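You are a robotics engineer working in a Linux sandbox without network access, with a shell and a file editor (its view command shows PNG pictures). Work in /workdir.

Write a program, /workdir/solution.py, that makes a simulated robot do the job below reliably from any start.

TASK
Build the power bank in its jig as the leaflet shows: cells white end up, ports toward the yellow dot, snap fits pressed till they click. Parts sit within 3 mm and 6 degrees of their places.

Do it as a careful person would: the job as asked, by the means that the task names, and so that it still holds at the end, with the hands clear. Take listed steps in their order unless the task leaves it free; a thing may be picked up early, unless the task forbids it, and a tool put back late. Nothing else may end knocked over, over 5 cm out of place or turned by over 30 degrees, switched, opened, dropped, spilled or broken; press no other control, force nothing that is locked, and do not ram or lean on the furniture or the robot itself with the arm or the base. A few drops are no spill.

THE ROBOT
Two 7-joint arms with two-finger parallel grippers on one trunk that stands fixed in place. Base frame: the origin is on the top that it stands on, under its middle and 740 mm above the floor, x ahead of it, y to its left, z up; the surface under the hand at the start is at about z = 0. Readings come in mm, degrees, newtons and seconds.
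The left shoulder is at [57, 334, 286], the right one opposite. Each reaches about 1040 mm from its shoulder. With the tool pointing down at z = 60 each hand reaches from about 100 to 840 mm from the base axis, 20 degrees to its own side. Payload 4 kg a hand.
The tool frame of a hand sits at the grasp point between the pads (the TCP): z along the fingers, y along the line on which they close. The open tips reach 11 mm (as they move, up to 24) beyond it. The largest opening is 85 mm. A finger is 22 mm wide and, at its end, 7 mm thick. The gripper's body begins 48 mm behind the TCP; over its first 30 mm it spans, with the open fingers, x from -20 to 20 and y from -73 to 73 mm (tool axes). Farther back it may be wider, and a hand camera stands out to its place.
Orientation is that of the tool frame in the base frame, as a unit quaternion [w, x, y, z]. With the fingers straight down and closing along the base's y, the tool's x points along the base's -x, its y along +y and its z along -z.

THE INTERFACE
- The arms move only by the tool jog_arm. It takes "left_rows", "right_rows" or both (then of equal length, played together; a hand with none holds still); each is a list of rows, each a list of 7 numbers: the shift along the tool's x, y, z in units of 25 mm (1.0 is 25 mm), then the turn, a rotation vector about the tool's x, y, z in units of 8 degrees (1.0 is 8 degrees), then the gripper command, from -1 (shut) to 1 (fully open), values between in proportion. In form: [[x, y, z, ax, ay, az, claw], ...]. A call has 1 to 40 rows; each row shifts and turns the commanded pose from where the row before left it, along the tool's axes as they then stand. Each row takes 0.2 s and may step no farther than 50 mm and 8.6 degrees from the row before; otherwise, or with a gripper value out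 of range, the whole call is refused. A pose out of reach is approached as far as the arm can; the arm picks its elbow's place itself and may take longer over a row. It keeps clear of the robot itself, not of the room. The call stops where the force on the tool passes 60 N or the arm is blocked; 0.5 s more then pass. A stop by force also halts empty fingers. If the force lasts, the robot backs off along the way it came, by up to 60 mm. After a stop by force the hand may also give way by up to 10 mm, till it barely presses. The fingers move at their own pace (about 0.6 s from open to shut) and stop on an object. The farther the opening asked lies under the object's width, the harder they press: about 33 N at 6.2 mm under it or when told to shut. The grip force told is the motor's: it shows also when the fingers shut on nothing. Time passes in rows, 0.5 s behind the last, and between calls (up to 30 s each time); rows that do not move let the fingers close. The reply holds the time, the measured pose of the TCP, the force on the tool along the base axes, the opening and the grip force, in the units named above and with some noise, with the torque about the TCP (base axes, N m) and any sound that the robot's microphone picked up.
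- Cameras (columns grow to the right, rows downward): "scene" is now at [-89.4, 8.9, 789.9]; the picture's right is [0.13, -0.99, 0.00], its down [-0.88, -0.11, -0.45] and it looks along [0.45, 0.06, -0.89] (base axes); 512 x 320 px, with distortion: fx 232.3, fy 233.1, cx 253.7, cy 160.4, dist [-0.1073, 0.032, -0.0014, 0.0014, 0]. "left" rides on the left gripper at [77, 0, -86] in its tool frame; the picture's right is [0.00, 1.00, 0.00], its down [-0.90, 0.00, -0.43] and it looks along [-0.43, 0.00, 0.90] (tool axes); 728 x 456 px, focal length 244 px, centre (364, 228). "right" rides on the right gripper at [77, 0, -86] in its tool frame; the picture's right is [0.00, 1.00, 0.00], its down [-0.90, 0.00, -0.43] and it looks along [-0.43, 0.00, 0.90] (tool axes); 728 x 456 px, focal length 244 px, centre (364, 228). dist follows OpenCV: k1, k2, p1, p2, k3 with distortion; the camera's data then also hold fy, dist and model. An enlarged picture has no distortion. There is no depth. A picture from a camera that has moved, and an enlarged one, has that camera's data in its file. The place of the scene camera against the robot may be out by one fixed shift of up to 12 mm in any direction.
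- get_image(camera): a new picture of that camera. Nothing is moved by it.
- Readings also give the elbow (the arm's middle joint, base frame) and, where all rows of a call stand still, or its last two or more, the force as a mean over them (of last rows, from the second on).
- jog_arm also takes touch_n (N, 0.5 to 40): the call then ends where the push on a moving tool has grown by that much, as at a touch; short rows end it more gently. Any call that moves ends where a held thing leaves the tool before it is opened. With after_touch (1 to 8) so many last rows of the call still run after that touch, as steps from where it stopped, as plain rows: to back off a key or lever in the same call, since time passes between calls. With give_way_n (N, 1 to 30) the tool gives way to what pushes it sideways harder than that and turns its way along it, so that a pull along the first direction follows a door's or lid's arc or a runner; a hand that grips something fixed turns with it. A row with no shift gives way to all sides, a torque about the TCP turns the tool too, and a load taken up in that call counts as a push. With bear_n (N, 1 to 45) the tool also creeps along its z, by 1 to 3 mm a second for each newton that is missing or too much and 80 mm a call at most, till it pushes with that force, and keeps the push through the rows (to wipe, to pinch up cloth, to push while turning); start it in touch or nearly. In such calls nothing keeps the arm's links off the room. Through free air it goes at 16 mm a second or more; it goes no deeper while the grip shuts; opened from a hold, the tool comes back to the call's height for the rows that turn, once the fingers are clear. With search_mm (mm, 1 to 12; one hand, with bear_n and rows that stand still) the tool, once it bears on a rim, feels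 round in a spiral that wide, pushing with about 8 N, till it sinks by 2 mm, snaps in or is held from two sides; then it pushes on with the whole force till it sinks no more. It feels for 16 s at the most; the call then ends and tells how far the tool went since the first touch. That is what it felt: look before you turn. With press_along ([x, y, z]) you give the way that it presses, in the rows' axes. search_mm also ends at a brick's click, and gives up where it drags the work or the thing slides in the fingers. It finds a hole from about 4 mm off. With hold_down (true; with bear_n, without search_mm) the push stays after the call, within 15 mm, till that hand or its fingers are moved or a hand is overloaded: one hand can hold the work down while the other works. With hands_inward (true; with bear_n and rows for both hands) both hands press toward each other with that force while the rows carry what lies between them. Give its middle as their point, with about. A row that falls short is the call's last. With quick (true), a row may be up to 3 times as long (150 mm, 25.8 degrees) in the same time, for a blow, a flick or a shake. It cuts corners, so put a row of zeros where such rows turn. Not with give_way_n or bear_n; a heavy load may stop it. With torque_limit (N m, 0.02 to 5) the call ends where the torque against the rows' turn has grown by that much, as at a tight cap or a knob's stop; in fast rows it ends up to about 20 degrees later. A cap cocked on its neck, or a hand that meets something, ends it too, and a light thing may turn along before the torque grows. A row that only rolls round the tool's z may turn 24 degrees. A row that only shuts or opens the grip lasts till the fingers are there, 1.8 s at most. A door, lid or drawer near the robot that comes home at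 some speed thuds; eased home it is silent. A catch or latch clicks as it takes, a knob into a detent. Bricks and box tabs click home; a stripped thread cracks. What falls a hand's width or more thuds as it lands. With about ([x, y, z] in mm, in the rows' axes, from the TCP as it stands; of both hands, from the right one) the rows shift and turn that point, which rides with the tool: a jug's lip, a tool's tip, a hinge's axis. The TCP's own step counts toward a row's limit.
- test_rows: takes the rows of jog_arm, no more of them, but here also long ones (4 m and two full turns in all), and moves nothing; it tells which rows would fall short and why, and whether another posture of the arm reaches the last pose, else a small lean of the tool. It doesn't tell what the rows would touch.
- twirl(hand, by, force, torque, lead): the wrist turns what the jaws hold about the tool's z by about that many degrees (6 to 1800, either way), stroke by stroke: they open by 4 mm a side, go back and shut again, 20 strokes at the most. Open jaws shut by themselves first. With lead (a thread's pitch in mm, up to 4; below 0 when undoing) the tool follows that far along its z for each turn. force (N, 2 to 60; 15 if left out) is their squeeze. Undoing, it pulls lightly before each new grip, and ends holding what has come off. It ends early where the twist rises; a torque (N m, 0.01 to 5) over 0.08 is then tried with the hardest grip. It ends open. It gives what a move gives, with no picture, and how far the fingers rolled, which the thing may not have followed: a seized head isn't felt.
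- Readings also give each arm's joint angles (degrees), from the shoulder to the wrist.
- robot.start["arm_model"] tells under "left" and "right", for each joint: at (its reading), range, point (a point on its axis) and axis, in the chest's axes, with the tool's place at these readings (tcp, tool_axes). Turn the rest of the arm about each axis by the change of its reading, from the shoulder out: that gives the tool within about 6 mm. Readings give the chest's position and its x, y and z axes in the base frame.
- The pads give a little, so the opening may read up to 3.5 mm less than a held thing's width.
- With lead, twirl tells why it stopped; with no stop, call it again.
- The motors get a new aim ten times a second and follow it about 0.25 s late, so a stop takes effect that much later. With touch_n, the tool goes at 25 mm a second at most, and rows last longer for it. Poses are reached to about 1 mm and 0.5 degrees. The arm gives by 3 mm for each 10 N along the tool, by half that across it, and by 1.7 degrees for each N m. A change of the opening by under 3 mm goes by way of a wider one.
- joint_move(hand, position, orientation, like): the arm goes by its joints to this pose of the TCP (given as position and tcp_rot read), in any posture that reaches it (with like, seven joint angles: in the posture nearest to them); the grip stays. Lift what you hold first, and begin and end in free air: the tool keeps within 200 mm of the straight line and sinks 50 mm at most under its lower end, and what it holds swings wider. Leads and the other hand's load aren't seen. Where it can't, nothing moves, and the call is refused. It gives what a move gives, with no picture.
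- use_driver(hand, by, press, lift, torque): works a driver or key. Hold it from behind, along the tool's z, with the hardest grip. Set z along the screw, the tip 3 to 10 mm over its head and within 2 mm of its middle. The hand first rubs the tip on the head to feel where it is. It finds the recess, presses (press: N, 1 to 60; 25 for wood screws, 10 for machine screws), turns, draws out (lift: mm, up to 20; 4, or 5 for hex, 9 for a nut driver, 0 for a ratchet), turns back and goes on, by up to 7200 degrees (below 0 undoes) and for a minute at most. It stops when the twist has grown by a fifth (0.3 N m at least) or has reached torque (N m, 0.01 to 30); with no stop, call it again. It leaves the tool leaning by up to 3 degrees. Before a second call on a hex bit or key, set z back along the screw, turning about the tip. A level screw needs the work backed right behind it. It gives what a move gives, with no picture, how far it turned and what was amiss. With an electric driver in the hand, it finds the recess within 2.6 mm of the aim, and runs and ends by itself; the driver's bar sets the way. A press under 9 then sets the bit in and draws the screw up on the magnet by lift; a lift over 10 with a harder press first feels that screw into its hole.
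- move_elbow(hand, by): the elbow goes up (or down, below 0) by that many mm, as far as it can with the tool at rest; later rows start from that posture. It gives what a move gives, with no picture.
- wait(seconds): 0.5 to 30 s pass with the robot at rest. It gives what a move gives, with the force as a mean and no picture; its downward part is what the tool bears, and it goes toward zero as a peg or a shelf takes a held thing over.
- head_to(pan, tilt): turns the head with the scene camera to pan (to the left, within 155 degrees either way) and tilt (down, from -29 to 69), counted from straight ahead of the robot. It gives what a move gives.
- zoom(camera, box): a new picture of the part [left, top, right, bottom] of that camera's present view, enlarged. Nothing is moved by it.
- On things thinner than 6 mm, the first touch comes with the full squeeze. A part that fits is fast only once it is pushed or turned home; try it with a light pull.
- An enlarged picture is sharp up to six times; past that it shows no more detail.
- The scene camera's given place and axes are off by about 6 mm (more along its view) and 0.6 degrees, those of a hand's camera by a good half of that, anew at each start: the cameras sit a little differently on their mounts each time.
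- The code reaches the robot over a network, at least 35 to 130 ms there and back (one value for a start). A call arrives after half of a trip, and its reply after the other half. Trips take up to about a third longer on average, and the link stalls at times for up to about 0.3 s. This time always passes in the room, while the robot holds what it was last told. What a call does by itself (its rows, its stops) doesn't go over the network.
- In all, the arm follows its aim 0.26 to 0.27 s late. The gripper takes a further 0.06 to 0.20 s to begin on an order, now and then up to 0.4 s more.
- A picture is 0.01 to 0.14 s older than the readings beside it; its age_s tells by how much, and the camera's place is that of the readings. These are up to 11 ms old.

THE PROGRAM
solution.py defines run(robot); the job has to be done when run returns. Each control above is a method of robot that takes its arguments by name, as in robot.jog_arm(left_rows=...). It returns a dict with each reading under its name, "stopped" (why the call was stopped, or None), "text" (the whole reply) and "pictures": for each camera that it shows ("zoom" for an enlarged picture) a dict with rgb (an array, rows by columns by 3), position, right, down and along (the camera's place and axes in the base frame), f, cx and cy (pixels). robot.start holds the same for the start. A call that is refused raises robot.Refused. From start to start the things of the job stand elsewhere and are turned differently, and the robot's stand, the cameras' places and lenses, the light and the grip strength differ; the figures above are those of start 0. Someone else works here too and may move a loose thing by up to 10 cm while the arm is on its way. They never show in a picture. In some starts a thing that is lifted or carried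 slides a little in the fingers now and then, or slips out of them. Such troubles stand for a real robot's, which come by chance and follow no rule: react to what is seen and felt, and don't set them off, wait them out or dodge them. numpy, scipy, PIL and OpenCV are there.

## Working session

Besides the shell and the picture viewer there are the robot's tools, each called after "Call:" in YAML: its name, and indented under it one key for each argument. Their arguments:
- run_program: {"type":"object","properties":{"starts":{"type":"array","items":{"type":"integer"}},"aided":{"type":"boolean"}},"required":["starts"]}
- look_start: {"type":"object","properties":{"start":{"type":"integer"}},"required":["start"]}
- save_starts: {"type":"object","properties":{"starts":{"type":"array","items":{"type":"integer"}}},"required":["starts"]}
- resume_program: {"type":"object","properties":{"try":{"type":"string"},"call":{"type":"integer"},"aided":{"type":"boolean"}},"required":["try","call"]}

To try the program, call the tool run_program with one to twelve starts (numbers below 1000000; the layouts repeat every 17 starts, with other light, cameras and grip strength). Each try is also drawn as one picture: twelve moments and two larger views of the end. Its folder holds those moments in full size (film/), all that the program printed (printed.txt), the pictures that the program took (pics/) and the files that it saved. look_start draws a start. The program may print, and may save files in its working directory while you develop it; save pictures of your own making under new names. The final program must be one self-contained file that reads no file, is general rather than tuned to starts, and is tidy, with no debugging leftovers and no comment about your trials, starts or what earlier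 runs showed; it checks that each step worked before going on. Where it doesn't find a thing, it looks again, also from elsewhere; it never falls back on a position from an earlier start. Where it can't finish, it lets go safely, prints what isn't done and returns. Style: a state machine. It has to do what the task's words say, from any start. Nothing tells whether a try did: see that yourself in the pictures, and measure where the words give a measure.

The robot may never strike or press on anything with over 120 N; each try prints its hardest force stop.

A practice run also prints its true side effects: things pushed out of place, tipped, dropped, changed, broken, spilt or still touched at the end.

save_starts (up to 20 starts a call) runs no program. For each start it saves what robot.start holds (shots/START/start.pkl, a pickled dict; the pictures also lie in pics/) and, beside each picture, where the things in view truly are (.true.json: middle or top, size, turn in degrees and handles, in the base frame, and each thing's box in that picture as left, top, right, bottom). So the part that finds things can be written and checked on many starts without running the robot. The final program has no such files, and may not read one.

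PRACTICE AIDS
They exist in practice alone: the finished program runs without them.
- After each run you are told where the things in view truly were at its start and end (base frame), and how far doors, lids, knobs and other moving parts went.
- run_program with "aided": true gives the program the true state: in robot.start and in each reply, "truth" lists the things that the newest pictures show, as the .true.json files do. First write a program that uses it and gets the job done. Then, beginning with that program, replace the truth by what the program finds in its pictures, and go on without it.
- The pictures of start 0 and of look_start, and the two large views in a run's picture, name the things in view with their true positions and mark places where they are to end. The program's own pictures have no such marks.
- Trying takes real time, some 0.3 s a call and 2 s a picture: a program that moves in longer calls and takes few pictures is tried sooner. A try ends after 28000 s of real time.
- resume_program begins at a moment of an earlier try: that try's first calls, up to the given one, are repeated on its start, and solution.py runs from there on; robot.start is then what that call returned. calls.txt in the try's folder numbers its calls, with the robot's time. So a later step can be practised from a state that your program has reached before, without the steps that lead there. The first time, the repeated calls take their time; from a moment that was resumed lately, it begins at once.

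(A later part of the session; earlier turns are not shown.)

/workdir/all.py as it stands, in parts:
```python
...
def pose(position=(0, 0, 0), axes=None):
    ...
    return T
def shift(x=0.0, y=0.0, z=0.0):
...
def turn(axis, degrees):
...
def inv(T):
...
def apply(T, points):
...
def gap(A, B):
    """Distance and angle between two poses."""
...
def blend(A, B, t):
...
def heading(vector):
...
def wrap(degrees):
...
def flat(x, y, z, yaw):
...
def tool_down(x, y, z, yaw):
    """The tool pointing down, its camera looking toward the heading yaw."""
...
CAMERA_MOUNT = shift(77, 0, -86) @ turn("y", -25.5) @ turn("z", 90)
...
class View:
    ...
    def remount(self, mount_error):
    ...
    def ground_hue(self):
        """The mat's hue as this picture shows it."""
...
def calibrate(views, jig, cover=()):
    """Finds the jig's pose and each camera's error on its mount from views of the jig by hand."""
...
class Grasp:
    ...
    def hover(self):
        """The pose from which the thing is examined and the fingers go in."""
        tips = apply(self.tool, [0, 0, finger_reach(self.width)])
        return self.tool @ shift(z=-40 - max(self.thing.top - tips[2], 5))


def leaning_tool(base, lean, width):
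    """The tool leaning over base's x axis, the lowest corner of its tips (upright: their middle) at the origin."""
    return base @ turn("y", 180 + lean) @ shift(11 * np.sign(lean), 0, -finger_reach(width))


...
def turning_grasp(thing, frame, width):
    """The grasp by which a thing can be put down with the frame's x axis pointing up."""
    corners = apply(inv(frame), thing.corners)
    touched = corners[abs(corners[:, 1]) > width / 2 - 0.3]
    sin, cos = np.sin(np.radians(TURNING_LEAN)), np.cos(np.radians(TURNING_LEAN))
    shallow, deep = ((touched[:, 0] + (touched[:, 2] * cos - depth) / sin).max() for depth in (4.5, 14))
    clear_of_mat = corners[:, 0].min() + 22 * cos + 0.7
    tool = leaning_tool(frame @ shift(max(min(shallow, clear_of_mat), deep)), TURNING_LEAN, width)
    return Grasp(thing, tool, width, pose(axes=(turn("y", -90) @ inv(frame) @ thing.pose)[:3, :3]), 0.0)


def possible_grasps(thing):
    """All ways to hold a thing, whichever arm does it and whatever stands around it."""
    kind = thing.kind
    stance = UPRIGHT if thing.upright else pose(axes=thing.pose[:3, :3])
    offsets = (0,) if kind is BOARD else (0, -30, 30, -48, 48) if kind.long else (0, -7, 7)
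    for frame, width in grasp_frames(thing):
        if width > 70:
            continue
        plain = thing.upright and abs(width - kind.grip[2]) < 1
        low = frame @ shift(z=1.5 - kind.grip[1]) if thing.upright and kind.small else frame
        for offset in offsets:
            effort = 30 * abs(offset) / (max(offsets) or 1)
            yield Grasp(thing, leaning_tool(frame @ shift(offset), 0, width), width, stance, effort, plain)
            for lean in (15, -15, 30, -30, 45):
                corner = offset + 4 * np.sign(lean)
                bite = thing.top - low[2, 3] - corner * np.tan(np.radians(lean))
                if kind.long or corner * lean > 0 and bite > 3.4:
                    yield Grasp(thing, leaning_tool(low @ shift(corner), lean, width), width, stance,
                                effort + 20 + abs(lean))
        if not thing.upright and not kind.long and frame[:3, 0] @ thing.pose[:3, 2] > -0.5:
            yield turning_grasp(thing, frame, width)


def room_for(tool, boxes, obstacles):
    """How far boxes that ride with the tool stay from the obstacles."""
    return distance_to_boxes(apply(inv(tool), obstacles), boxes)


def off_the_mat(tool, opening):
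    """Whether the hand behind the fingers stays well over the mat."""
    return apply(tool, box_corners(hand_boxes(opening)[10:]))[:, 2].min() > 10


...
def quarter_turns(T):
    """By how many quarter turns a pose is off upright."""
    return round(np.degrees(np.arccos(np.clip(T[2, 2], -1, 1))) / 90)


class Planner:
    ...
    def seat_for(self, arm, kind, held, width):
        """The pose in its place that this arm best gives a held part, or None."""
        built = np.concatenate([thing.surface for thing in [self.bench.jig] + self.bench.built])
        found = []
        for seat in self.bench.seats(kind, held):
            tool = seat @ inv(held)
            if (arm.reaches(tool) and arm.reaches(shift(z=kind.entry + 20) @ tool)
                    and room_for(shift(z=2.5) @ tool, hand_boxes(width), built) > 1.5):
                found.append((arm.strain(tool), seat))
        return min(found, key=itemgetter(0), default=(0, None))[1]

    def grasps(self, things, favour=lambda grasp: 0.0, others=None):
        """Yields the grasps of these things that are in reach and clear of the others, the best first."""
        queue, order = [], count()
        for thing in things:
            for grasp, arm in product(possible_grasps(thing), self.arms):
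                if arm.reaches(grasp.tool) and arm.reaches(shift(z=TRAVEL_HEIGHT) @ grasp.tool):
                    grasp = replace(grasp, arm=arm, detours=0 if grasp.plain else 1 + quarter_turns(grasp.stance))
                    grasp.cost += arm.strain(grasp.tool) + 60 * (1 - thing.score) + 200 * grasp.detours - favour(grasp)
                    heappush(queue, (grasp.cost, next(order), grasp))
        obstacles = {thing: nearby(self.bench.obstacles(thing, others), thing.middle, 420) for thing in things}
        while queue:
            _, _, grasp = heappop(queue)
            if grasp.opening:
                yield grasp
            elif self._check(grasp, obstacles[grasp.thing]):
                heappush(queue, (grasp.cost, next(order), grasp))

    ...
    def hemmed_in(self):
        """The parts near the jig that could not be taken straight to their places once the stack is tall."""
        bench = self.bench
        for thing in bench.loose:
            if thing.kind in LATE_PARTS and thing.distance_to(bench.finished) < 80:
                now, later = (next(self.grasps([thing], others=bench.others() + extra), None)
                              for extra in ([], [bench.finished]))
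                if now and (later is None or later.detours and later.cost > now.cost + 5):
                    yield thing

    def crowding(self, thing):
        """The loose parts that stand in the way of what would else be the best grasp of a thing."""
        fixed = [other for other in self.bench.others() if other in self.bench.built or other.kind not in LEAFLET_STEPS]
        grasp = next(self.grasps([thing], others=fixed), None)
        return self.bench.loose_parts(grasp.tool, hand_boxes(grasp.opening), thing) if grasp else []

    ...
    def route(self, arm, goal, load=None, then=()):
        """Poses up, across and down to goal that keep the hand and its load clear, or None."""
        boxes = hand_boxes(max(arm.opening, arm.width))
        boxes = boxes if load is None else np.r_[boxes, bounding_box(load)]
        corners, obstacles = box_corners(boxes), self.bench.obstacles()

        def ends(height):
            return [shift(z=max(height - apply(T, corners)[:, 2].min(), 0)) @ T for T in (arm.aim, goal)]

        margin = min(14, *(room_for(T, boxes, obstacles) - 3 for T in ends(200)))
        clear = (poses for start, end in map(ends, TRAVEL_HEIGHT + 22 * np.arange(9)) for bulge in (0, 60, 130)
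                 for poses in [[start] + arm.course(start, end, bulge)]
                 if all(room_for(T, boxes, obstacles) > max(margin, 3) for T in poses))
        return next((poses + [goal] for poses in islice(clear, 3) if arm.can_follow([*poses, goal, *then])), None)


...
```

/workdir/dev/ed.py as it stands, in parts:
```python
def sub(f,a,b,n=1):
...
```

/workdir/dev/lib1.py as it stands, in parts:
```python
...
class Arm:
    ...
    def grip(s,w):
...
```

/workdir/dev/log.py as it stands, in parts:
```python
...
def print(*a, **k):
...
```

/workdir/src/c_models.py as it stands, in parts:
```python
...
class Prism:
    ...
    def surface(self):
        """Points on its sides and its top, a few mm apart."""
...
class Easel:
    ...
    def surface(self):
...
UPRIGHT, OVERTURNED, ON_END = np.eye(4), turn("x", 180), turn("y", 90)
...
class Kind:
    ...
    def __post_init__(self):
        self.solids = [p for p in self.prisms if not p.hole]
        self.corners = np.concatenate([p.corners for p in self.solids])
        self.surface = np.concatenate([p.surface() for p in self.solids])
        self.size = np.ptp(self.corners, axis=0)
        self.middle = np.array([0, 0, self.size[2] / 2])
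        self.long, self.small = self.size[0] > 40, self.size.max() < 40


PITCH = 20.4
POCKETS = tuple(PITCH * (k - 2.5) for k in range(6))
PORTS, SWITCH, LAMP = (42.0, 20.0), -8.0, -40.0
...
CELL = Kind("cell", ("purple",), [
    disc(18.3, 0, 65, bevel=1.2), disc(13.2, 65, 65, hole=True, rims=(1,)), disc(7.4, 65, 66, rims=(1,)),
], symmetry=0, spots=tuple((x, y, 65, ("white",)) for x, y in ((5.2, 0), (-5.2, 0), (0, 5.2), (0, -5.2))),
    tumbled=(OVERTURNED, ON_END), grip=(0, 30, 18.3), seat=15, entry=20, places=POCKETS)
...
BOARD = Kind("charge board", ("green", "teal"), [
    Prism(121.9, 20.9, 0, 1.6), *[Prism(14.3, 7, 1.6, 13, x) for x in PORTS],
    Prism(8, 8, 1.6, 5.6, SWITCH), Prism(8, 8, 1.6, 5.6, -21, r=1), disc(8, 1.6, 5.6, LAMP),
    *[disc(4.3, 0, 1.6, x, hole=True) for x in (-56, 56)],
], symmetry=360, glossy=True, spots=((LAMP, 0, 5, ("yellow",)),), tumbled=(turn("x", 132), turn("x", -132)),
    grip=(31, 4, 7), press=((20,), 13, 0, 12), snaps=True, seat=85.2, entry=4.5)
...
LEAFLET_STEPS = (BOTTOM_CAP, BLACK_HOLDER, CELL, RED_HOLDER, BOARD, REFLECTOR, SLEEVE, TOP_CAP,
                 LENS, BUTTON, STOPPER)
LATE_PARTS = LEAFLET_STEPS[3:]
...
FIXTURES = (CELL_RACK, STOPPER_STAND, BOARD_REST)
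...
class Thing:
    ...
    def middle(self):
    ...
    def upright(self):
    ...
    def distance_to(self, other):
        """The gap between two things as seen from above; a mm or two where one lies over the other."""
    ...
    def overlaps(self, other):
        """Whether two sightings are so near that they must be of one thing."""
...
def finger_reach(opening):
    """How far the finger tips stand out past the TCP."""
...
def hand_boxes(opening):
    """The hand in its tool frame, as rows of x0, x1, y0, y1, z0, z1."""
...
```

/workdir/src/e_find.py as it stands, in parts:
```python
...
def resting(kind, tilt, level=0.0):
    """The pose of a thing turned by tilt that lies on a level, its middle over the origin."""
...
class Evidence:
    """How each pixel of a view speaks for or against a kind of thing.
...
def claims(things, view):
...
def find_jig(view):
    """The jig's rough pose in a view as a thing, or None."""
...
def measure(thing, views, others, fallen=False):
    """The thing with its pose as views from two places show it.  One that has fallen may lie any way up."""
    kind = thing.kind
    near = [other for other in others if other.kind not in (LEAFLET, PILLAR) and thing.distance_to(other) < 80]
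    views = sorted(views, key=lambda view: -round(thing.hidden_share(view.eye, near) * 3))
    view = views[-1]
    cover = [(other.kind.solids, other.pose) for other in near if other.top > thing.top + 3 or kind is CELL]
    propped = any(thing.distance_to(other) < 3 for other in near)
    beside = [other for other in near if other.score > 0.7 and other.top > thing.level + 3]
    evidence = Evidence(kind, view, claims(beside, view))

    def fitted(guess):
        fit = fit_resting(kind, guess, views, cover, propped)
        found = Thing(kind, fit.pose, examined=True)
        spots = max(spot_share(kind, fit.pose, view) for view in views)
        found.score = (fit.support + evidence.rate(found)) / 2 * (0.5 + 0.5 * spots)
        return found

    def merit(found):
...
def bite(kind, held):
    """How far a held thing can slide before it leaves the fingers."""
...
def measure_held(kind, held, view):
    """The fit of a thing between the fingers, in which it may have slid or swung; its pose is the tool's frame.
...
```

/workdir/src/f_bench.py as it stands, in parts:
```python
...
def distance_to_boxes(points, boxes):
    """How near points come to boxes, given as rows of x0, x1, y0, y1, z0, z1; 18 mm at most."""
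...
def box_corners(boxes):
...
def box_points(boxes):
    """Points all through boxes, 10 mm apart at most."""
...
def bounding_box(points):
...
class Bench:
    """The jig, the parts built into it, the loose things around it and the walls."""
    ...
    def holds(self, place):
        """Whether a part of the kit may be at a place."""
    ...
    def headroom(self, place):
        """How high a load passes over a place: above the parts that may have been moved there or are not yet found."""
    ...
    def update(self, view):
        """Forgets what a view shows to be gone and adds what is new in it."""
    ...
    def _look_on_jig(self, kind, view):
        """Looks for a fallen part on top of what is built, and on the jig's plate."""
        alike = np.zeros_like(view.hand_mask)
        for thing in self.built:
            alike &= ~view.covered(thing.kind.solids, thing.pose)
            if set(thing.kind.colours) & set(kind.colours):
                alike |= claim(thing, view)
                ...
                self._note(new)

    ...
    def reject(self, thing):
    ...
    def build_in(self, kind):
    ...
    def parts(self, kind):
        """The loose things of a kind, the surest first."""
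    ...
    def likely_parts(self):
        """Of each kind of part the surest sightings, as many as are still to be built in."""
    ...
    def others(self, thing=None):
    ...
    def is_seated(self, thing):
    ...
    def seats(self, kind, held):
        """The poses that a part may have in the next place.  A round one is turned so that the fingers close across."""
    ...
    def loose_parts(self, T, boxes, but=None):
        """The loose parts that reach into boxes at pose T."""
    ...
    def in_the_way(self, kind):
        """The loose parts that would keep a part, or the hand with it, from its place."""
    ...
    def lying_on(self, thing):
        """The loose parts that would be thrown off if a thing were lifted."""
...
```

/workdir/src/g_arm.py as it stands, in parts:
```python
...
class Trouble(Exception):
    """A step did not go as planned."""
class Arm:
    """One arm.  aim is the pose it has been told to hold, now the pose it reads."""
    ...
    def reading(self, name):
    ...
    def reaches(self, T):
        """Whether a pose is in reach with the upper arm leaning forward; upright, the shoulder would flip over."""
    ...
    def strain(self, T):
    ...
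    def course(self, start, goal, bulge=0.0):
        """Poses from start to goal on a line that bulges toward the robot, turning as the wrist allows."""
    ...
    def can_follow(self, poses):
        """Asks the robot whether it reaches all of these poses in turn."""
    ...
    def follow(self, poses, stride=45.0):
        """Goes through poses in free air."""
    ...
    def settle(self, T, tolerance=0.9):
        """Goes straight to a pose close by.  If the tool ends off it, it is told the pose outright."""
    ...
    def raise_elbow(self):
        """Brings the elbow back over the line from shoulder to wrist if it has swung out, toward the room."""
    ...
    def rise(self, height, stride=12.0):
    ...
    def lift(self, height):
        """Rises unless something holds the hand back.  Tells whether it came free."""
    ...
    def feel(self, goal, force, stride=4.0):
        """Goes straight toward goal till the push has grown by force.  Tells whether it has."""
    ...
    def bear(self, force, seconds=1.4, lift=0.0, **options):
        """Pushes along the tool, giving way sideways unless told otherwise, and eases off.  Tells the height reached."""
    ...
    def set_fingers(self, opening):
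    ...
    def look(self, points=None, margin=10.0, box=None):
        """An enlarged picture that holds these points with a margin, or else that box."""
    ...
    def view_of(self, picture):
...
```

```bash
cd /workdir && cat > dev/x.py <<'EOF'
from ed import sub
f='e_find.py'
sub(f,'''    beside = [other for other in near if other.score > 0.7 and other.top > thing.level + 3]
    evidence = Evidence(kind, view, claims(beside, view))
''','''    masking = [other for other in near if other.top > thing.top + 3 or other.kind in FIXTURES
               or other.top > thing.level + 3 and kind.resembles(other.kind)]
    evidence = Evidence(kind, view, claims([other for other in masking if other.score > 0.7], view))
''')
sub('c_models.py','''        self.long, self.small = self.size[0] > 40, self.size.max() < 40
''','''        self.long, self.small = self.size[0] > 40, self.size.max() < 40

    def resembles(self, other):
        return bool(set(self.colours) & set(other.colours))
''')
sub('f_bench.py','if set(thing.kind.colours) & set(kind.colours):','if kind.resembles(thing.kind):')
EOF
timeout 60 python3 dev/x.py
cat > src/h_plan.py <<'EOF'
# ------------------------------------------------------------------ planning grasps and ways

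TRAVEL_HEIGHT = 104.0      # an empty hand travels above the tallest loose part
TURNING_LEAN = 50.0        # the lean at which a fallen part is taken, to be stood up by a quarter turn


@dataclass(eq=False)
class Grasp:
    thing: Thing
    tool: np.ndarray           # where the tool is when the fingers shut
    width: float
    stance: np.ndarray         # how the thing is to lie if it is put down again; None if the other hand takes it
    cost: float
    plain: bool = False        # whether it holds the thing as it must be held to be built in
    askew: bool = False        # whether the thing will turn as the fingers shut
    arm: Arm = None
    opening: float = 0.0
    detours: int = 0           # how often the thing must be put down before it can be built in

    @property
    def held(self):
        return inv(self.tool) @ self.thing.pose

    @property
    def hover(self):
        """The pose from which the thing is examined and the fingers go in."""
        tips = apply(self.tool, [0, 0, finger_reach(self.width)])
        return self.tool @ shift(z=-40 - max(self.thing.top - tips[2], 5))


def leaning_tool(base, lean, width):
    """The tool leaning over base's x axis, the lowest corner of its tips (upright: their middle) at the origin."""
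    return base @ turn("y", 180 + lean) @ shift(11 * np.sign(lean), 0, -finger_reach(width))


def quarter_turns(T):
    """By how many quarter turns a pose is off upright."""
    return round(np.degrees(np.arccos(np.clip(T[2, 2], -1, 1))) / 90)


def grasp_frames(thing):
    """Yields frames for the finger tips, with y the line of closing, and whether that line is askew to the thing."""
    kind = thing.kind
    lying = quarter_turns(thing.pose) == 1 and not kind.long
    boxy = bool(kind.symmetry or lying)
    for yaw in (0, 180) if kind.long else np.arange(0, 360, 30 if boxy else 22.5):
        if thing.upright:
            frame = thing.pose @ flat(kind.grip[0], 0, kind.grip[1], yaw)
        else:
            tips = max(thing.level + (1.2 if thing.level > 1 else 0.7), thing.top - 34)
            frame = flat(*thing.middle[:2], tips, heading(thing.pose[:3, 2 if lying else 0]) + yaw)
        yield frame, boxy and yaw % 90 > 0


def turning_grasp(thing, frame, width):
    """The grasp by which a thing can be put down with the frame's x axis pointing up."""
    corners = apply(inv(frame), thing.corners)
    touched = corners[abs(corners[:, 1]) > width / 2 - 0.3]
    sin, cos = np.sin(np.radians(TURNING_LEAN)), np.cos(np.radians(TURNING_LEAN))
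    shallow, deep = ((touched[:, 0] + (touched[:, 2] * cos - depth) / sin).max() for depth in (4.5, 24))
    clear_of_mat = corners[:, 0].min() + 22 * cos + 0.7
    tool = leaning_tool(frame @ shift(max(min(shallow, clear_of_mat), deep)), TURNING_LEAN, width)
    return Grasp(thing, tool, width, pose(axes=(turn("y", -90) @ inv(frame) @ thing.pose)[:3, :3]), 0.0)


def possible_grasps(thing):
    """All ways to hold a thing, whichever arm does it and whatever stands around it."""
    kind = thing.kind
    stance = UPRIGHT if thing.upright else None if kind.long else pose(axes=thing.pose[:3, :3])
    offsets = ((-30, 30, -48, 48) if stance is None else (0,) if kind is BOARD
               else (0, -30, 30, -48, 48) if kind.long else (0, -7, 7))
    for frame, askew in grasp_frames(thing):
        width = kind.grip[2] if kind.long and thing.upright else np.ptp(apply(inv(frame), thing.corners)[:, 1])
        if width > 70 or askew and not kind.small:
            continue
        plain = thing.upright and not askew and abs(width - kind.grip[2]) < 1
        low = frame @ shift(z=1.5 - kind.grip[1]) if thing.upright and kind.small else frame
        for offset, higher in product(offsets, (0, 14) if thing.top - frame[2, 3] > 30 else (0,)):
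            effort = 30 * abs(offset) / (max(offsets) or 1) + 2 * higher + 60 * askew
            yield Grasp(thing, leaning_tool(frame @ shift(offset, 0, higher), 0, width), width, stance, effort,
                        plain, askew)
            for lean in (15, -15, 30, -30, 45):
                corner = offset + 4 * np.sign(lean)
                depth = thing.top - low[2, 3] - higher - corner * np.tan(np.radians(lean))
                if kind.long or corner * lean > 0 and depth > 3.4:
                    yield Grasp(thing, leaning_tool(low @ shift(corner, 0, higher), lean, width), width, stance,
                                effort + 20 + abs(lean), plain, askew)
        if not thing.upright and not kind.long and not askew:
            grasp = turning_grasp(thing, frame, width)
            if quarter_turns(grasp.stance) < quarter_turns(thing.pose):
                yield grasp


def room_for(tool, boxes, obstacles):
    """How far boxes that ride with the tool stay from the obstacles."""
    return distance_to_boxes(apply(inv(tool), obstacles), boxes)


def off_the_mat(tool, opening):
    """Whether the hand behind the fingers stays well over the mat."""
    return apply(tool, box_corners(hand_boxes(opening)[10:]))[:, 2].min() > 10


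def nearby(points, place, reach):
    return points[np.linalg.norm(points[:, :2] - place[:2], axis=1) < reach]


class Planner:
    def __init__(self, bench, arms):
        self.bench, self.arms = bench, arms

    def station(self, arm):
        """Where an arm waits while the other works: as far out to its side as the walls let it."""
        for angle in np.radians(np.arange(50, -30, -5)):
            place = arm.shoulder[:2] + 400 * np.array([np.cos(angle), arm.sign * np.sin(angle)])
            if not len(nearby(self.bench.walls, place, 130)):
                break
        return tool_down(*place, 340, 90 * arm.sign)

    def hidden_share(self, thing, tool):
        """The share of a thing that the camera does not see from a pose of the tool."""
        return thing.hidden_share(apply(tool, CAMERA_MOUNT[:3, 3]), self.bench.others(thing))

    def seat_for(self, arm, kind, held, width):
        """The pose in its place that this arm best gives a held part, or None."""
        built = np.concatenate([thing.surface for thing in [self.bench.jig] + self.bench.built])
        found = []
        for seat in self.bench.seats(kind, held):
            tool = seat @ inv(held)
            if (arm.reaches(tool) and arm.reaches(shift(z=kind.entry + 20) @ tool)
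                    and room_for(shift(z=2.5) @ tool, hand_boxes(width), built) > 1.5):
                found.append((arm.strain(tool), seat))
        return min(found, key=itemgetter(0), default=(0, None))[1]

    # Grasps

    def grasps(self, things, favour=lambda grasp: 0.0, others=None):
        """Yields the grasps of these things that are in reach and clear of the others, the best first."""
        queue, order = [], count()
        for thing in things:
            for grasp, arm in product(possible_grasps(thing), self.arms):
                if arm.reaches(grasp.tool) and arm.reaches(shift(z=TRAVEL_HEIGHT) @ grasp.tool):
                    turns = 0 if grasp.stance is None else quarter_turns(grasp.stance)
                    grasp = replace(grasp, arm=arm, detours=0 if grasp.plain else 1 + turns)
                    grasp.cost += arm.strain(grasp.tool) + 60 * (1 - thing.score) + 200 * grasp.detours - favour(grasp)
                    heappush(queue, (grasp.cost, next(order), grasp))
        obstacles = {thing: nearby(self.bench.obstacles(thing, others), thing.middle, 420) for thing in things}
        while queue:
            _, _, grasp = heappop(queue)
            if grasp.opening:
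                yield grasp
            elif self._check(grasp, obstacles[grasp.thing]):
                heappush(queue, (grasp.cost, next(order), grasp))

    def _check(self, grasp, obstacles):
        """Whether a grasp is clear.  Sets its opening, and adds to its cost if it is tight, blind or a detour.

        A thing that seems to leave no room for the fingers is still worth a closer look.
        """
        thing, arm, rooms = grasp.thing, grasp.arm, []
        for opening in (grasp.width + 12, grasp.width + 6):
            boxes = np.r_[hand_boxes(opening), [(-11, 11, -opening / 2, opening / 2, -48, finger_reach(opening))]]
            room = room_for(grasp.tool, boxes, obstacles)
            rooms.append((min(room, 7) - 2.5 * (opening < grasp.width + 10), room, opening))
        merit, room, grasp.opening = max(rooms)
        hand = hand_boxes(grasp.opening)
        if (room < 1 and thing.examined or room_for(grasp.hover, hand, obstacles) < 6
                or not off_the_mat(grasp.tool, grasp.opening) or room_for(grasp.tool, hand, thing.surface) < 2):
            return False
        grasp.cost += 12 * (7 - merit) + 1000 * (room < 1) + 150 * self.hidden_share(thing, grasp.hover)
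        if grasp.plain:
            seat = self.seat_for(arm, thing.kind, grasp.held, grasp.width)
            grasp.detours = int(seat is None)
            grasp.cost += 200 if seat is None else 0.5 * arm.strain(seat @ inv(grasp.held))
        return True

    def lookout(self, grasp):
        """A clear pose beside a grasp's hover from which to see its thing first, or None."""
        hand, obstacles = hand_boxes(grasp.opening), self.bench.obstacles()
        tools = [grasp.hover @ shift(x, y, -50) for x, y in ((0, 45), (0, -45), (35, 0), (-35, 0), (0, 0))]
        tools.sort(key=lambda tool: round(3 * self.hidden_share(grasp.thing, tool)))
        return next((tool for tool in tools if grasp.arm.reaches(tool)
                     and all(room_for(blend(tool, grasp.hover, t), hand, obstacles) > 6 for t in (0, 0.5))), None)

    def hemmed_in(self):
        """The parts near the jig that could not be taken straight to their places once the stack is tall."""
        bench = self.bench
        for thing in bench.likely_parts():
            if thing.kind in LATE_PARTS and thing.distance_to(bench.finished) < 80:
                now, later = (next(self.grasps([thing], others=bench.others() + extra), None)
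                              for extra in ([], [bench.finished]))
                if now and now.cost < 1000 and (later is None or later.cost > max(now.cost + 5, 200)):
                    yield thing

    def crowding(self, thing):
        """The loose parts that stand in the way of what would else be the best grasp of a thing."""
        fixed = [other for other in self.bench.others() if other in self.bench.built or other.kind not in LEAFLET_STEPS]
        grasp = next(self.grasps([thing], others=fixed), None)
        return self.bench.loose_parts(grasp.tool, hand_boxes(grasp.opening), thing) if grasp else []

    # Putting down and handing over

    def resting_places(self, grasp, held):
        """Yields poses on the free mat for a held thing, the handiest first; last, the one that it was taken from."""
        arm, kind = grasp.arm, grasp.thing.kind
        obstacles, rest = self.bench.obstacles(), resting(kind, grasp.stance)
        radius = np.linalg.norm(apply(rest, kind.corners)[:, :2], axis=1).max()
        spots = np.array([spot for spot in np.mgrid[190:640:25, -700:700:25].reshape(2, -1).T if self.bench.holds(spot)])
        free = np.minimum(cKDTree(obstacles[obstacles[:, 2] < 130, :2]).query(spots)[0],
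                          cKDTree(self.bench.finished.surface[:, :2]).query(spots)[0] - 65) - radius
        options = []
        for spot, room in zip(spots[free > 18], free[free > 18]):
            away = np.linalg.norm(spot - grasp.thing.middle[:2])
            for yaw in range(0, 360, 30) if away > 40 else ():
                T = flat(*spot, 0, yaw) @ rest
                tool = T @ inv(held)
                if arm.reaches(tool) and arm.reaches(shift(z=TRAVEL_HEIGHT + 20) @ tool):
                    options.append((arm.strain(tool) + arm.strain(tool_down(*spot, 0, 90 * arm.sign))
                                    + 0.1 * away - 0.6 * min(room, 50), T, tool))
        clear = (T for _, T, tool in sorted(options, key=itemgetter(0))
                 if room_for(tool, hand_boxes(grasp.width + 12), obstacles) > 12)
        no_gain = []
        for T in islice(clear, 60):
            best = next(self.grasps([Thing(kind, T, examined=True)]), None)
            if best and best.detours < max(grasp.detours, 1):
                yield T
            else:
                no_gain.append(T)
        yield from no_gain

    def meetings(self, giver, taker, kind, held):
        """Poses in the air at which the other hand can take a rolled-over part the right way up, with its grasps."""
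        free_end = -30 * np.sign(inv(held)[0, 3])
        options = []
        for yaw, x, spin in product((0, 180), (330, 400, 470), range(0, 360, 30)):
            taken = inv(leaning_tool(flat(free_end, 0, -1.5, yaw), 0, kind.size[1]))
            across = (held[2, :3] - taken[2, :3]) * (0, 1, 1)
            facing = pose(axes=Rotation.align_vectors([0, -giver.sign, 0], across)[0].as_matrix())
            T = shift(x, 0, 290) @ turn("y", spin) @ facing @ shift(*-kind.middle)
            tools = (giver, T @ inv(held)), (taker, T @ inv(taken)), (taker, T @ inv(taken) @ shift(z=-70))
            if all(arm.reaches(tool) and tool[2, 2] < 0.1 and abs(tool[2, 1]) < 0.8 for arm, tool in tools):
                options.append((sum(arm.strain(tool) for arm, tool in tools), T, taken))
        return [option[1:] for option in sorted(options, key=itemgetter(0))]

    # Ways

    def route(self, arm, goal, load=None, then=()):
        """Poses up, across and down to goal that keep the hand and its load clear, or None.

        A load is carried low, so that it has not far to fall.
        """
        boxes = hand_boxes(max(arm.opening, arm.width))
        points = box_points(boxes if load is None else np.r_[boxes, bounding_box(load)])
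        skylines = {margin: self.bench.skyline(margin) for margin in (16, 8, 4)}
        options = []
        for bulge in (0, 60, 130):
            poses = [arm.aim] + arm.course(arm.aim, goal, bulge)
            heights = np.array([T[2, 3] for T in poses])
            world = np.array([apply(T, points) for T in poses])
            floor = [[TRAVEL_HEIGHT if load is None else self.bench.headroom(T[:3, 3])] for T in poses]
            for margin, skyline in skylines.items():
                lifts = (np.maximum(skyline(world), floor) - world[..., 2]).max(1)
                kept = slice(None) if load is None else [0, -1]
                lifts[kept] = np.maximum(lifts[kept], 0)
                profile = ndimage.maximum_filter1d(heights + lifts, 3 if load is None else 5, mode="nearest")
                if profile.max() < max(heights.max(), 300) + 30:
                    lifted = [shift(z=z - T[2, 3]) @ T for T, z in zip(poses, profile)]
                    options.append((profile.max() + 0.4 * bulge - 6 * margin, bulge, lifted + [goal]))
        best = {bulge: (cost, poses) for cost, bulge, poses in sorted(options, key=itemgetter(0), reverse=True)}
        ways = (poses for _, poses in sorted(best.values(), key=itemgetter(0)))
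        return next((poses for poses in ways if arm.can_follow([*poses, *then])), None)
EOF
cat > src/i_build.py <<'EOF'


# ------------------------------------------------------------------ the job

class State(Enum):
    """Each state is run by the Builder's method of that name, which returns the next state."""
    SURVEY = "survey"
    CHOOSE = "choose"
    SEARCH = "search"
    EXAMINE = "examine"
    TAKE = "take"
    CARRY = "carry"
    DETOUR = "detour"
    HAND_OVER = "hand_over"
    INSERT = "insert"
    PRESS = "press"
    INSPECT = "inspect"
    ADVANCE = "advance"
    WITHDRAW = "withdraw"
    DONE = "done"


class Builder:
    STATES_PER_STEP = 100

    def __init__(self, robot):
        self.start, self.sounds = robot.start, []
        readings = dict(robot.start)
        self.arms = [Arm(robot, side, readings, self.sounds) for side in ("left", "right")]
        self.steps = [kind for kind in LEAFLET_STEPS for _ in kind.places]
        self.bench = self.planner = None
        self.arm = None            # the arm that works
        self.grasp = None
        self.held = None           # the pose in the tool's frame of what the arm holds
        self.seat = None           # the pose in its place that it is carried to
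        self.lookouts = []         # the places from which a missing part is yet to be looked for
        self.visited = []          # the poses from which things have been examined in this step
        self.budget = self.STATES_PER_STEP
        self.jams = 0
        self.doubts = []

    @property
    def kind(self):
        return self.steps[0]

    def run(self):
        state = State.SURVEY
        while state is not State.DONE:
            self.budget -= 1
            if self.budget < 0 and state is not State.ADVANCE:
                state = State.WITHDRAW
            try:
                state = getattr(self, state.value)()
            except Trouble as trouble:
                print(f"{state.name}: {trouble}")
                state = self.recover(state)
        for doubt in self.doubts:
            print(doubt)
        left = ", ".join(kind.name for kind in self.steps)
        print(f"Not built in: {left}." if left else "The power bank is built.")

    # Getting about

    def route(self, arm, goal, then=()):
        """A way for an arm that leaves room for what it holds to slide."""
        load = None
        if arm is self.arm and self.held is not None:
            kind = self.grasp.thing.kind
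            load = apply(self.held, kind.corners)
            load = np.r_[load, load + (0, 0, min(bite(kind, self.held), 22))]
        return self.planner.route(arm, goal, load, then)

    def travel(self, arm, goal, poses=None):
        poses = poses or self.route(arm, goal)
        if poses is None:
            raise Trouble(f"the {arm.side} arm has no clear way")
        arm.follow(poses)
        arm.settle(goal, 2.5)
        arm.raise_elbow()

    def fly(self, arm, goal):
        """A move high over everything, for as long as the bench is not known."""
        self.travel(arm, goal, arm.course(arm.aim, goal))

    def work_with(self, arm):
        """Sends the other arm to its station."""
        for other in self.arms:
            station = self.planner.station(other)
            if other is not arm and gap(other.aim, station)[0] > 20:
                self.arm = other
                self.travel(other, station)
        self.arm = arm

    def still_holds(self):
        return self.arm.width > max(self.grasp.width - 4.5, 2.5)

    def check_hold(self):
        if not self.still_holds():
            raise Trouble(f"the {self.grasp.thing.kind.name} left the fingers")

    def has_clicked(self):
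        """Whether the step's part has been heard to snap in, and nothing to come apart."""
        return self.sounds.count("snap") > self.sounds.count("pop")

    # Finding the jig and the parts

    def survey(self):
        jig = self.locate_jig()
        x, y = jig.pose[:2, 3]
        overviews, jig_views = [], {}

        def overlook(arm, aside):
            self.fly(arm, tool_down(440, y + aside * arm.sign, 364, 90 * arm.sign))
            overviews.append((arm, arm.look(box=np.add([154, 0, 574, 263], [54 * arm.sign, 0] * 2))))
            return arm.aim

        waiting = {arm: overlook(arm, 437) for arm in self.arms}
        for arm, view in overviews:
            arm.mat_hue = view.ground_hue()
        for arm in self.arms:
            overlook(arm, 137)
            jig_views[arm] = []
            for ahead, aside, height, yaw in ((30, 70, 240, 90), (0, 0, 140, 180), (0, -50, 140, 90), (0, 0, 140, 0)):
                self.fly(arm, tool_down(x + ahead, y + aside * arm.sign, height, yaw * arm.sign))
                jig_views[arm].append(arm.look(jig.corners, 14))
            self.fly(arm, tool_down(x + 30, y + 137 * arm.sign, 240, 60 * arm.sign))
            self.fly(arm, waiting[arm])
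        jig.pose, errors, used, residue = calibrate(jig_views, jig.pose)
        if used < 3 or residue > 0.8:
            raise Trouble("the views of the jig do not agree")
        for arm, view in overviews:
            arm.mount_error = errors[arm]
            view.remount(arm.mount_error)
        self.bench = Bench(jig, [view for _, view in overviews])
        self.planner = Planner(self.bench, self.arms)
        return State.CHOOSE

    def locate_jig(self):
        unmoved = [arm for arm in self.arms if np.array_equal(arm.reading("position"), self.start[f"{arm.side}_position"])]
        found = [jig for arm in unmoved for jig in [find_jig(arm.view_of(self.start["pictures"][arm.side]))] if jig]
        for yaw, arm in product((90, 180, 20), self.arms):
            if not found:
                back = arm.aim
                self.fly(arm, tool_down(420, 110 * arm.sign, 370, yaw * arm.sign))
                found = [jig for jig in [find_jig(arm.look(box=[64, 0, 664, 376]))] if jig]
                self.fly(arm, back if found else tool_down(450, 300 * arm.sign, 370, 90 * arm.sign))
        if not found:
            raise Trouble("the jig is not in sight")
        return max(found, key=attrgetter("score"))

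    def choose(self):
        """Picks the next thing to take and goes to look at it."""
        if not self.steps:
            return State.WITHDRAW
        for grasp in (grasp for things in self.next_things() for grasp in islice(self.grasps_of(things), 25)):
            lookout = self.planner.lookout(grasp)
            if lookout is not None:
                self.work_with(grasp.arm)
                self.arm.opening = grasp.opening
                poses = self.route(self.arm, lookout, [grasp.hover, grasp.tool, shift(z=90) @ grasp.tool])
                if poses:
                    self.grasp = grasp
                    self.travel(self.arm, lookout, poses)
                    return State.EXAMINE
        return State.SEARCH

    def next_things(self):
        """Yields groups of things of which one is to be taken: first what is in the way, then the step's parts."""
        bench = self.bench
        urgent = bench.in_the_way(self.kind)
        if len(bench.built) < 2:
            urgent += self.planner.hemmed_in()
        for things in [[thing] for thing in urgent] + [bench.parts(self.kind)]:
            yield from ([other] for thing in things for other in bench.lying_on(thing))
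            yield things
            yield from ([other] for thing in things for other in self.planner.crowding(thing))

    def grasps_of(self, things):
        """The grasps of these things; one at hand is favoured, one that has come to nothing before is not."""
        def favour(grasp):
            gaps = [gap(T, grasp.hover) for T in [grasp.arm.aim] + self.visited]
            at_hand, *tried = [distance < 15 and angle < 10 for distance, angle in gaps]
            return 25 * (grasp.arm is self.arm) + 40 * at_hand - 70 * sum(tried)

        own = all(thing.kind is self.kind for thing in things)
        for grasp in self.planner.grasps(things, favour):
            grasp.detours = max(grasp.detours, not own)
            yield grasp

    def search(self):
        """Looks for missing parts from one more place."""
        if not self.lookouts:
            self.bench.rejected.clear()
            self.plan_search()
        point, height, yaw = self.lookouts.pop(0)
        options = []
        for arm, turned, back in product(self.arms, range(0, 360, 30), (-70, -10, 50, 120, 200)):
            tool = tool_down(*point[:2], height, turned) @ shift(back)
            if arm.reaches(tool) and tool[0, 3] > 150:
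                cost = arm.strain(tool) + 0.3 * abs(back + 70) + 0.2 * abs(wrap(turned - yaw * arm.sign))
                options.append((cost - 20 * (arm is self.arm), arm, tool))
        for _, arm, tool in sorted(options, key=itemgetter(0))[:12]:
            self.work_with(arm)
            arm.opening = 85.0
            poses = self.route(arm, tool)
            if poses:
                self.travel(arm, tool, poses)
                self.bench.update(arm.look([(*point[:2], 0)], 0.55 * height))
                break
        return State.CHOOSE

    def plan_search(self, *first):
        """Lists points to look at, each with the height and the heading to look from: these, the jig, all the bench."""
        plate = self.bench.plate
        beside_jig = [apply(plate, (0, y, 0)) for y in (45, -45)]
        all_over = [np.array([x, plate[1, 3] + y]) for y in (-130, 130, -390, 390) for x in (190, 460)]
        self.lookouts = ([(point, 200, 90) for point in (*first, *beside_jig)] + [(point, 310, 180) for point in first]
                         + [(point, 290, yaw) for yaw in (20, 180) for point in all_over])

    # Taking a part

    def examine(self):
        """Looks at the chosen thing from two places, and plans its grasp anew."""
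        arm, bench, sought = self.arm, self.bench, self.grasp.thing
        views = [arm.look(sought.corners, 55)]
        bench.update(views[0])
        thing = next((thing for thing in bench.parts(sought.kind) if thing is sought or thing.overlaps(sought)), None)
        if thing is not None:
            arm.settle(self.grasp.hover, 2.5)
            views.append(arm.look(thing.corners, 25))
            bench.loose.remove(thing)
            thing = measure(thing, views, bench.others(), thing.kind in bench.fallen)
        if thing is None or thing.score < 0.45:
            print(f"The {sought.kind.name} is not where it was seen.")
            bench.reject(sought)
            self.visited.append(self.grasp.hover)
            arm.rise(90, 45)
            bench.update(arm.look([sought.middle], 150))
            return State.CHOOSE
        if thing.kind is self.kind and bench.is_seated(thing) and self.jams < 2:
            return State.INSPECT
        self.take_note(thing, views)
        self.grasp = next(self.grasps_of([thing]), None)
        self.visited.append(arm.aim)
        if self.grasp is None or self.grasp.arm is not arm or bench.lying_on(thing):
            return State.CHOOSE
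        distance, angle = gap(arm.aim, self.grasp.hover)
        return State.TAKE if distance < 25 and angle < 25 else State.CHOOSE

    def take_note(self, thing, views):
        """Puts a measured thing among the loose ones, and measures its close neighbours too."""
        bench = self.bench
        thing.score = max(thing.score, 0.8)
        bench.loose = [other for other in bench.loose if other.kind is not thing.kind or not other.overlaps(thing)]
        bench.loose.append(thing)
        for other in bench.loose:
            if not other.examined and other.kind in LEAFLET_STEPS and other.distance_to(thing) < 22:
                closer = measure(other, views, bench.others(other))
                other.pose = closer.pose if closer.score > 0.55 else other.pose

    def take(self):
        arm, grasp = self.arm, self.grasp
        thing = grasp.thing
        arm.opening = grasp.opening
        arm.follow([grasp.hover], 25)
        arm.settle(grasp.hover @ shift(z=33))
        if arm.feel(grasp.tool, 5, 3) and gap(arm.now, grasp.tool)[0] > 2:
            raise Trouble(f"the fingers met something at the {thing.kind.name}")
        held = grasp.held
        held[[0, 2], 3] = (inv(arm.now) @ thing.pose)[[0, 2], 3]
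        arm.set_fingers(0)
        if grasp.askew:
            grasp.width = np.clip(arm.width, thing.kind.size.min(), grasp.width)
        if not self.still_holds() or arm.width > grasp.width + 2:
            arm.set_fingers(grasp.opening)
            self.bench.reject(thing)
            self.plan_search(thing.middle)
            raise Trouble(f"the fingers did not shut on the {thing.kind.name}")
        self.held, self.seat, self.lookouts = held, None, []
        self.bench.loose.remove(thing)
        if not arm.lift(14):
            self.let_go()
            self.bench.loose.append(thing)
            raise Trouble(f"the {thing.kind.name} does not come free")
        return State.CARRY

    def carry(self):
        """Takes the held part over its place, and looks how it sits in the fingers."""
        arm, grasp = self.arm, self.grasp
        kind = grasp.thing.kind
        self.check_hold()
        self.seat = None if grasp.detours else self.planner.seat_for(arm, kind, self.held, grasp.width)
        if self.seat is None:
            return State.DETOUR if grasp.stance is not None else State.HAND_OVER
        over = shift(z=kind.entry + np.clip(bite(kind, self.held) + 3, 15, 25))
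        if kind is CELL:
            over = shift(-42, 0, TRAVEL_HEIGHT + 14 - self.seat[2, 3])      # where the other cells do not hide it
        tool = over @ self.seat @ inv(self.held)
        poses = self.route(arm, tool, [self.seat @ inv(self.held)])
        if poses is None:
            return State.DETOUR
        self.travel(arm, tool, poses)
        if not self.look_in_hand():
            return State.DETOUR
        fits = self.planner.seat_for(arm, kind, self.held, grasp.width) is not None
        return State.INSERT if fits else State.DETOUR

    def look_in_hand(self):
        """Measures how the held part sits in the fingers.  Tells whether it looks as it should."""
        arm, kind = self.arm, self.grasp.thing.kind
        fit = measure_held(kind, self.held, arm.look(apply(arm.aim @ self.held, kind.corners), 14))
        self.check_hold()
        if fit.support > 0.5:
            self.held = fit.pose
        return fit.support > 0.5 or self.jams > 3

    def detour(self):
        """Puts the held part down on the free mat, to take it anew."""
        arm, grasp = self.arm, self.grasp
        kind, self.seat = grasp.thing.kind, None
        grasp.detours, self.jams = max(grasp.detours, 1), self.jams + (not grasp.detours)
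        slide = min(bite(kind, self.held), 22)
        for place in islice(self.planner.resting_places(grasp, self.held), 12):
            tool = place @ inv(self.held)
            poses = self.route(arm, shift(z=slide + 6) @ tool, [tool])
            if poses:
                break
        else:
            raise Trouble(f"there is no free spot for the {kind.name}")
        self.travel(arm, poses[-1], poses)
        arm.feel(shift(z=-5) @ tool, 2, 1.5)
        self.check_hold()
        self.let_go()
        self.bench.loose.append(Thing(kind, place, 0.8, examined=True))
        arm.follow([arm.aim @ shift(z=-20 - bite(kind, inv(tool) @ place))], 10)
        return State.CHOOSE

    def hand_over(self):
        """Lets the other hand take a long part that has rolled over, so that it can be put down the right way up."""
        giver, kind = self.arm, self.grasp.thing.kind
        taker = next(arm for arm in self.arms if arm is not giver)
        width = kind.size[1]
        taker.opening = width + 20
        self.travel(taker, self.planner.station(taker))
        for meeting, taken in self.planner.meetings(giver, taker, kind, self.held)[:8]:
            poses = self.route(giver, meeting @ inv(self.held))
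            if poses and self.route(taker, meeting @ inv(taken) @ shift(z=-70), [meeting @ inv(taken)]):
                break
        else:
            self.grasp.stance = pose(axes=self.grasp.thing.pose[:3, :3])
            return State.DETOUR
        self.travel(giver, poses[-1], poses)
        self.look_in_hand()
        tool = giver.now @ self.held @ inv(taken)
        self.travel(taker, tool @ shift(z=-70))
        taker.settle(tool @ shift(z=-30))
        met = taker.feel(tool, 5)
        taker.set_fingers(taker.opening if met else 0)
        if abs(taker.width - width) > 3.5:
            taker.set_fingers(width + 20)
            taker.follow([taker.aim @ shift(z=-70)], 20)
            raise Trouble(f"the {taker.side} hand did not get hold of the {kind.name}")
        self.let_go()
        self.arm, self.held = taker, taken
        self.grasp = replace(self.grasp, arm=taker, width=width, stance=UPRIGHT)
        giver.follow([giver.aim @ shift(z=-80)], 20)
        self.travel(giver, self.planner.station(giver))
        return State.CARRY

    def let_go(self):
        self.arm.set_fingers(self.grasp.width + 9)
        self.held = None

    # Building it in

    def insert(self):
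        """Lowers the part into its place; where it catches on a rim, the hand gives way and then feels round."""
        arm, kind = self.arm, self.kind
        tool = self.seat @ inv(self.held)
        entry = shift(z=kind.entry + 3) @ tool
        slid = max(self.held[2, 3] - self.grasp.held[2, 3], 0)

        def stops_short(by):
            return arm.now[2, 3] - tool[2, 3] > by and self.still_holds() and not self.has_clicked()

        arm.settle(shift(z=max(arm.aim[2, 3] - entry[2, 3], 0)) @ entry)
        if not arm.feel(entry, 4, 5):
            arm.settle(entry)
            if not arm.feel(shift(z=-4 - slid) @ tool, 3, 1.3):
                self.jams += 1
                raise Trouble(f"the {kind.name} does not meet its seat")
            if stops_short(1.8):
                arm.bear(7, 1.4 + (arm.now[2, 3] - tool[2, 3]) / 14)
            if stops_short(2.4) and self.jams:
                arm.bear(8, search_mm=3)
        self.check_hold()
        if stops_short(2.4):
            self.jams += 1
            self.grasp.detours = int(self.jams % 3 == 0)
            raise Trouble(f"the {kind.name} stops {arm.now[2, 3] - tool[2, 3]:.1f} mm short of its seat")
        self.let_go()
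        tips = apply(arm.aim, box_corners(hand_boxes(arm.opening)))[:, 2].min()
        arm.rise(self.seat[2, 3] + kind.size[2] + (7 if kind.press else 40) - tips, 20)
        return State.ADVANCE if kind.snaps and self.has_clicked() else State.PRESS if kind.press else State.INSPECT

    def press(self):
        """Presses the part home with the finger tips, harder and at other spots till it clicks, and feels its height."""
        arm, kind = self.arm, self.kind
        spots, height, opening, least = kind.press
        seat = self.bench.seat(kind)
        yaw = min((0, 180), key=lambda yaw: gap(arm.aim, seat @ tool_down(0, 0, 0, yaw))[1])
        arm.set_fingers(opening)
        for force, x in [(least, spots[0]), *product((least + 8, least + 16), spots)]:
            home = seat @ tool_down(x, 0, height + finger_reach(opening), yaw)
            arm.settle(shift(z=6) @ home, 1.3)
            if not arm.feel(shift(z=-3) @ home, 2, 1.5):
                arm.rise(12)
                return State.INSPECT
            proud = arm.bear(force, lift=7) - home[2, 3]
            if self.has_clicked() and proud < 2.5 or not kind.snaps and proud < 1.2:
                return State.ADVANCE
        if proud < 1.2 and (self.jams > 2 or kind not in self.bench.fallen):
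            self.doubts.append(f"The {kind.name} sits in its place, but no click was heard.")
            return State.ADVANCE
        return State.INSPECT

    def inspect(self):
        """Looks whether the step's part sits in its place.  If it lies otherwise, it is taken up again."""
        arm, bench, kind = self.arm, self.bench, self.kind
        seated = Thing(kind, bench.seat(kind))
        if kind is CELL and shows_seated(seated, arm.look(seated.corners, 10), bench.built):
            return State.ADVANCE
        arm.opening = kind.grip[2] + 14
        hover = min((seated.pose @ tool_down(0, 0, kind.size[2] + 70, yaw) for yaw in (0, 180)), key=arm.strain)
        views = []
        for tool in (hover @ shift(0, 45, -50), hover):
            self.travel(arm, tool)
            views.append(arm.look(seated.corners, 30))
        thing = measure(seated, views, bench.others(), kind in bench.fallen)
        self.jams += 1
        if thing.score < 0.45:
            bench.fallen.add(kind)
            self.plan_search(seated.middle)
            return State.SEARCH
        if bench.is_seated(thing) and (self.jams < 3 or self.has_clicked()):
            self.travel(arm, hover @ shift(z=35))
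            return State.PRESS if kind.press else State.ADVANCE
        self.take_note(thing, views)
        return State.CHOOSE

    def advance(self):
        self.bench.build_in(self.steps.pop(0))
        self.sounds.clear()
        self.budget, self.jams, self.lookouts, self.visited = self.STATES_PER_STEP, 0, [], []
        return State.CHOOSE

    # When things go wrong, and at the end

    def recover(self, state):
        """Backs the working arm off and tells where to take the job up again."""
        if state is State.WITHDRAW:
            return State.DONE
        if state is State.SURVEY:
            self.budget -= self.STATES_PER_STEP // 3
            return State.SURVEY
        arm, held = self.arm, self.held
        lost = held is not None and not self.still_holds()
        try:
            height = self.kind.entry + 10 if state is State.INSERT else 20 if arm.now[2, 3] < 200 else 5
            if lost or not arm.lift(height) and held is not None:
                self.let_go()
                arm.rise(height + 20)
        except Trouble as trouble:
            print(trouble)
        if self.held is not None:
            return State.CARRY
        if held is None:
            return State.INSPECT if state in (State.INSERT, State.PRESS, State.INSPECT) else State.CHOOSE
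        self.bench.fallen.add(self.grasp.thing.kind)
        place = apply(arm.now @ held, self.grasp.thing.kind.middle)
        self.plan_search(place)
        over_seat = self.seat is not None and np.linalg.norm(place[:2] - self.seat[:2, 3]) < 12
        return State.INSPECT if over_seat else State.SEARCH

    def withdraw(self):
        """Puts down what is still held and takes the hands clear of the work."""
        if self.held is not None and self.still_holds():
            if self.grasp.stance is None:
                self.grasp.stance = pose(axes=self.grasp.thing.pose[:3, :3])
            self.detour()
        if self.bench is not None:
            self.work_with(None)
        return State.DONE


def run(robot):
    Builder(robot).run()
EOF
grep -n "" src/g_arm.py | tail -3
```

```text
211:        return View(picture, self.reading("position"), self.width, self.mount_error, self.mat_hue)
212:
213:
```

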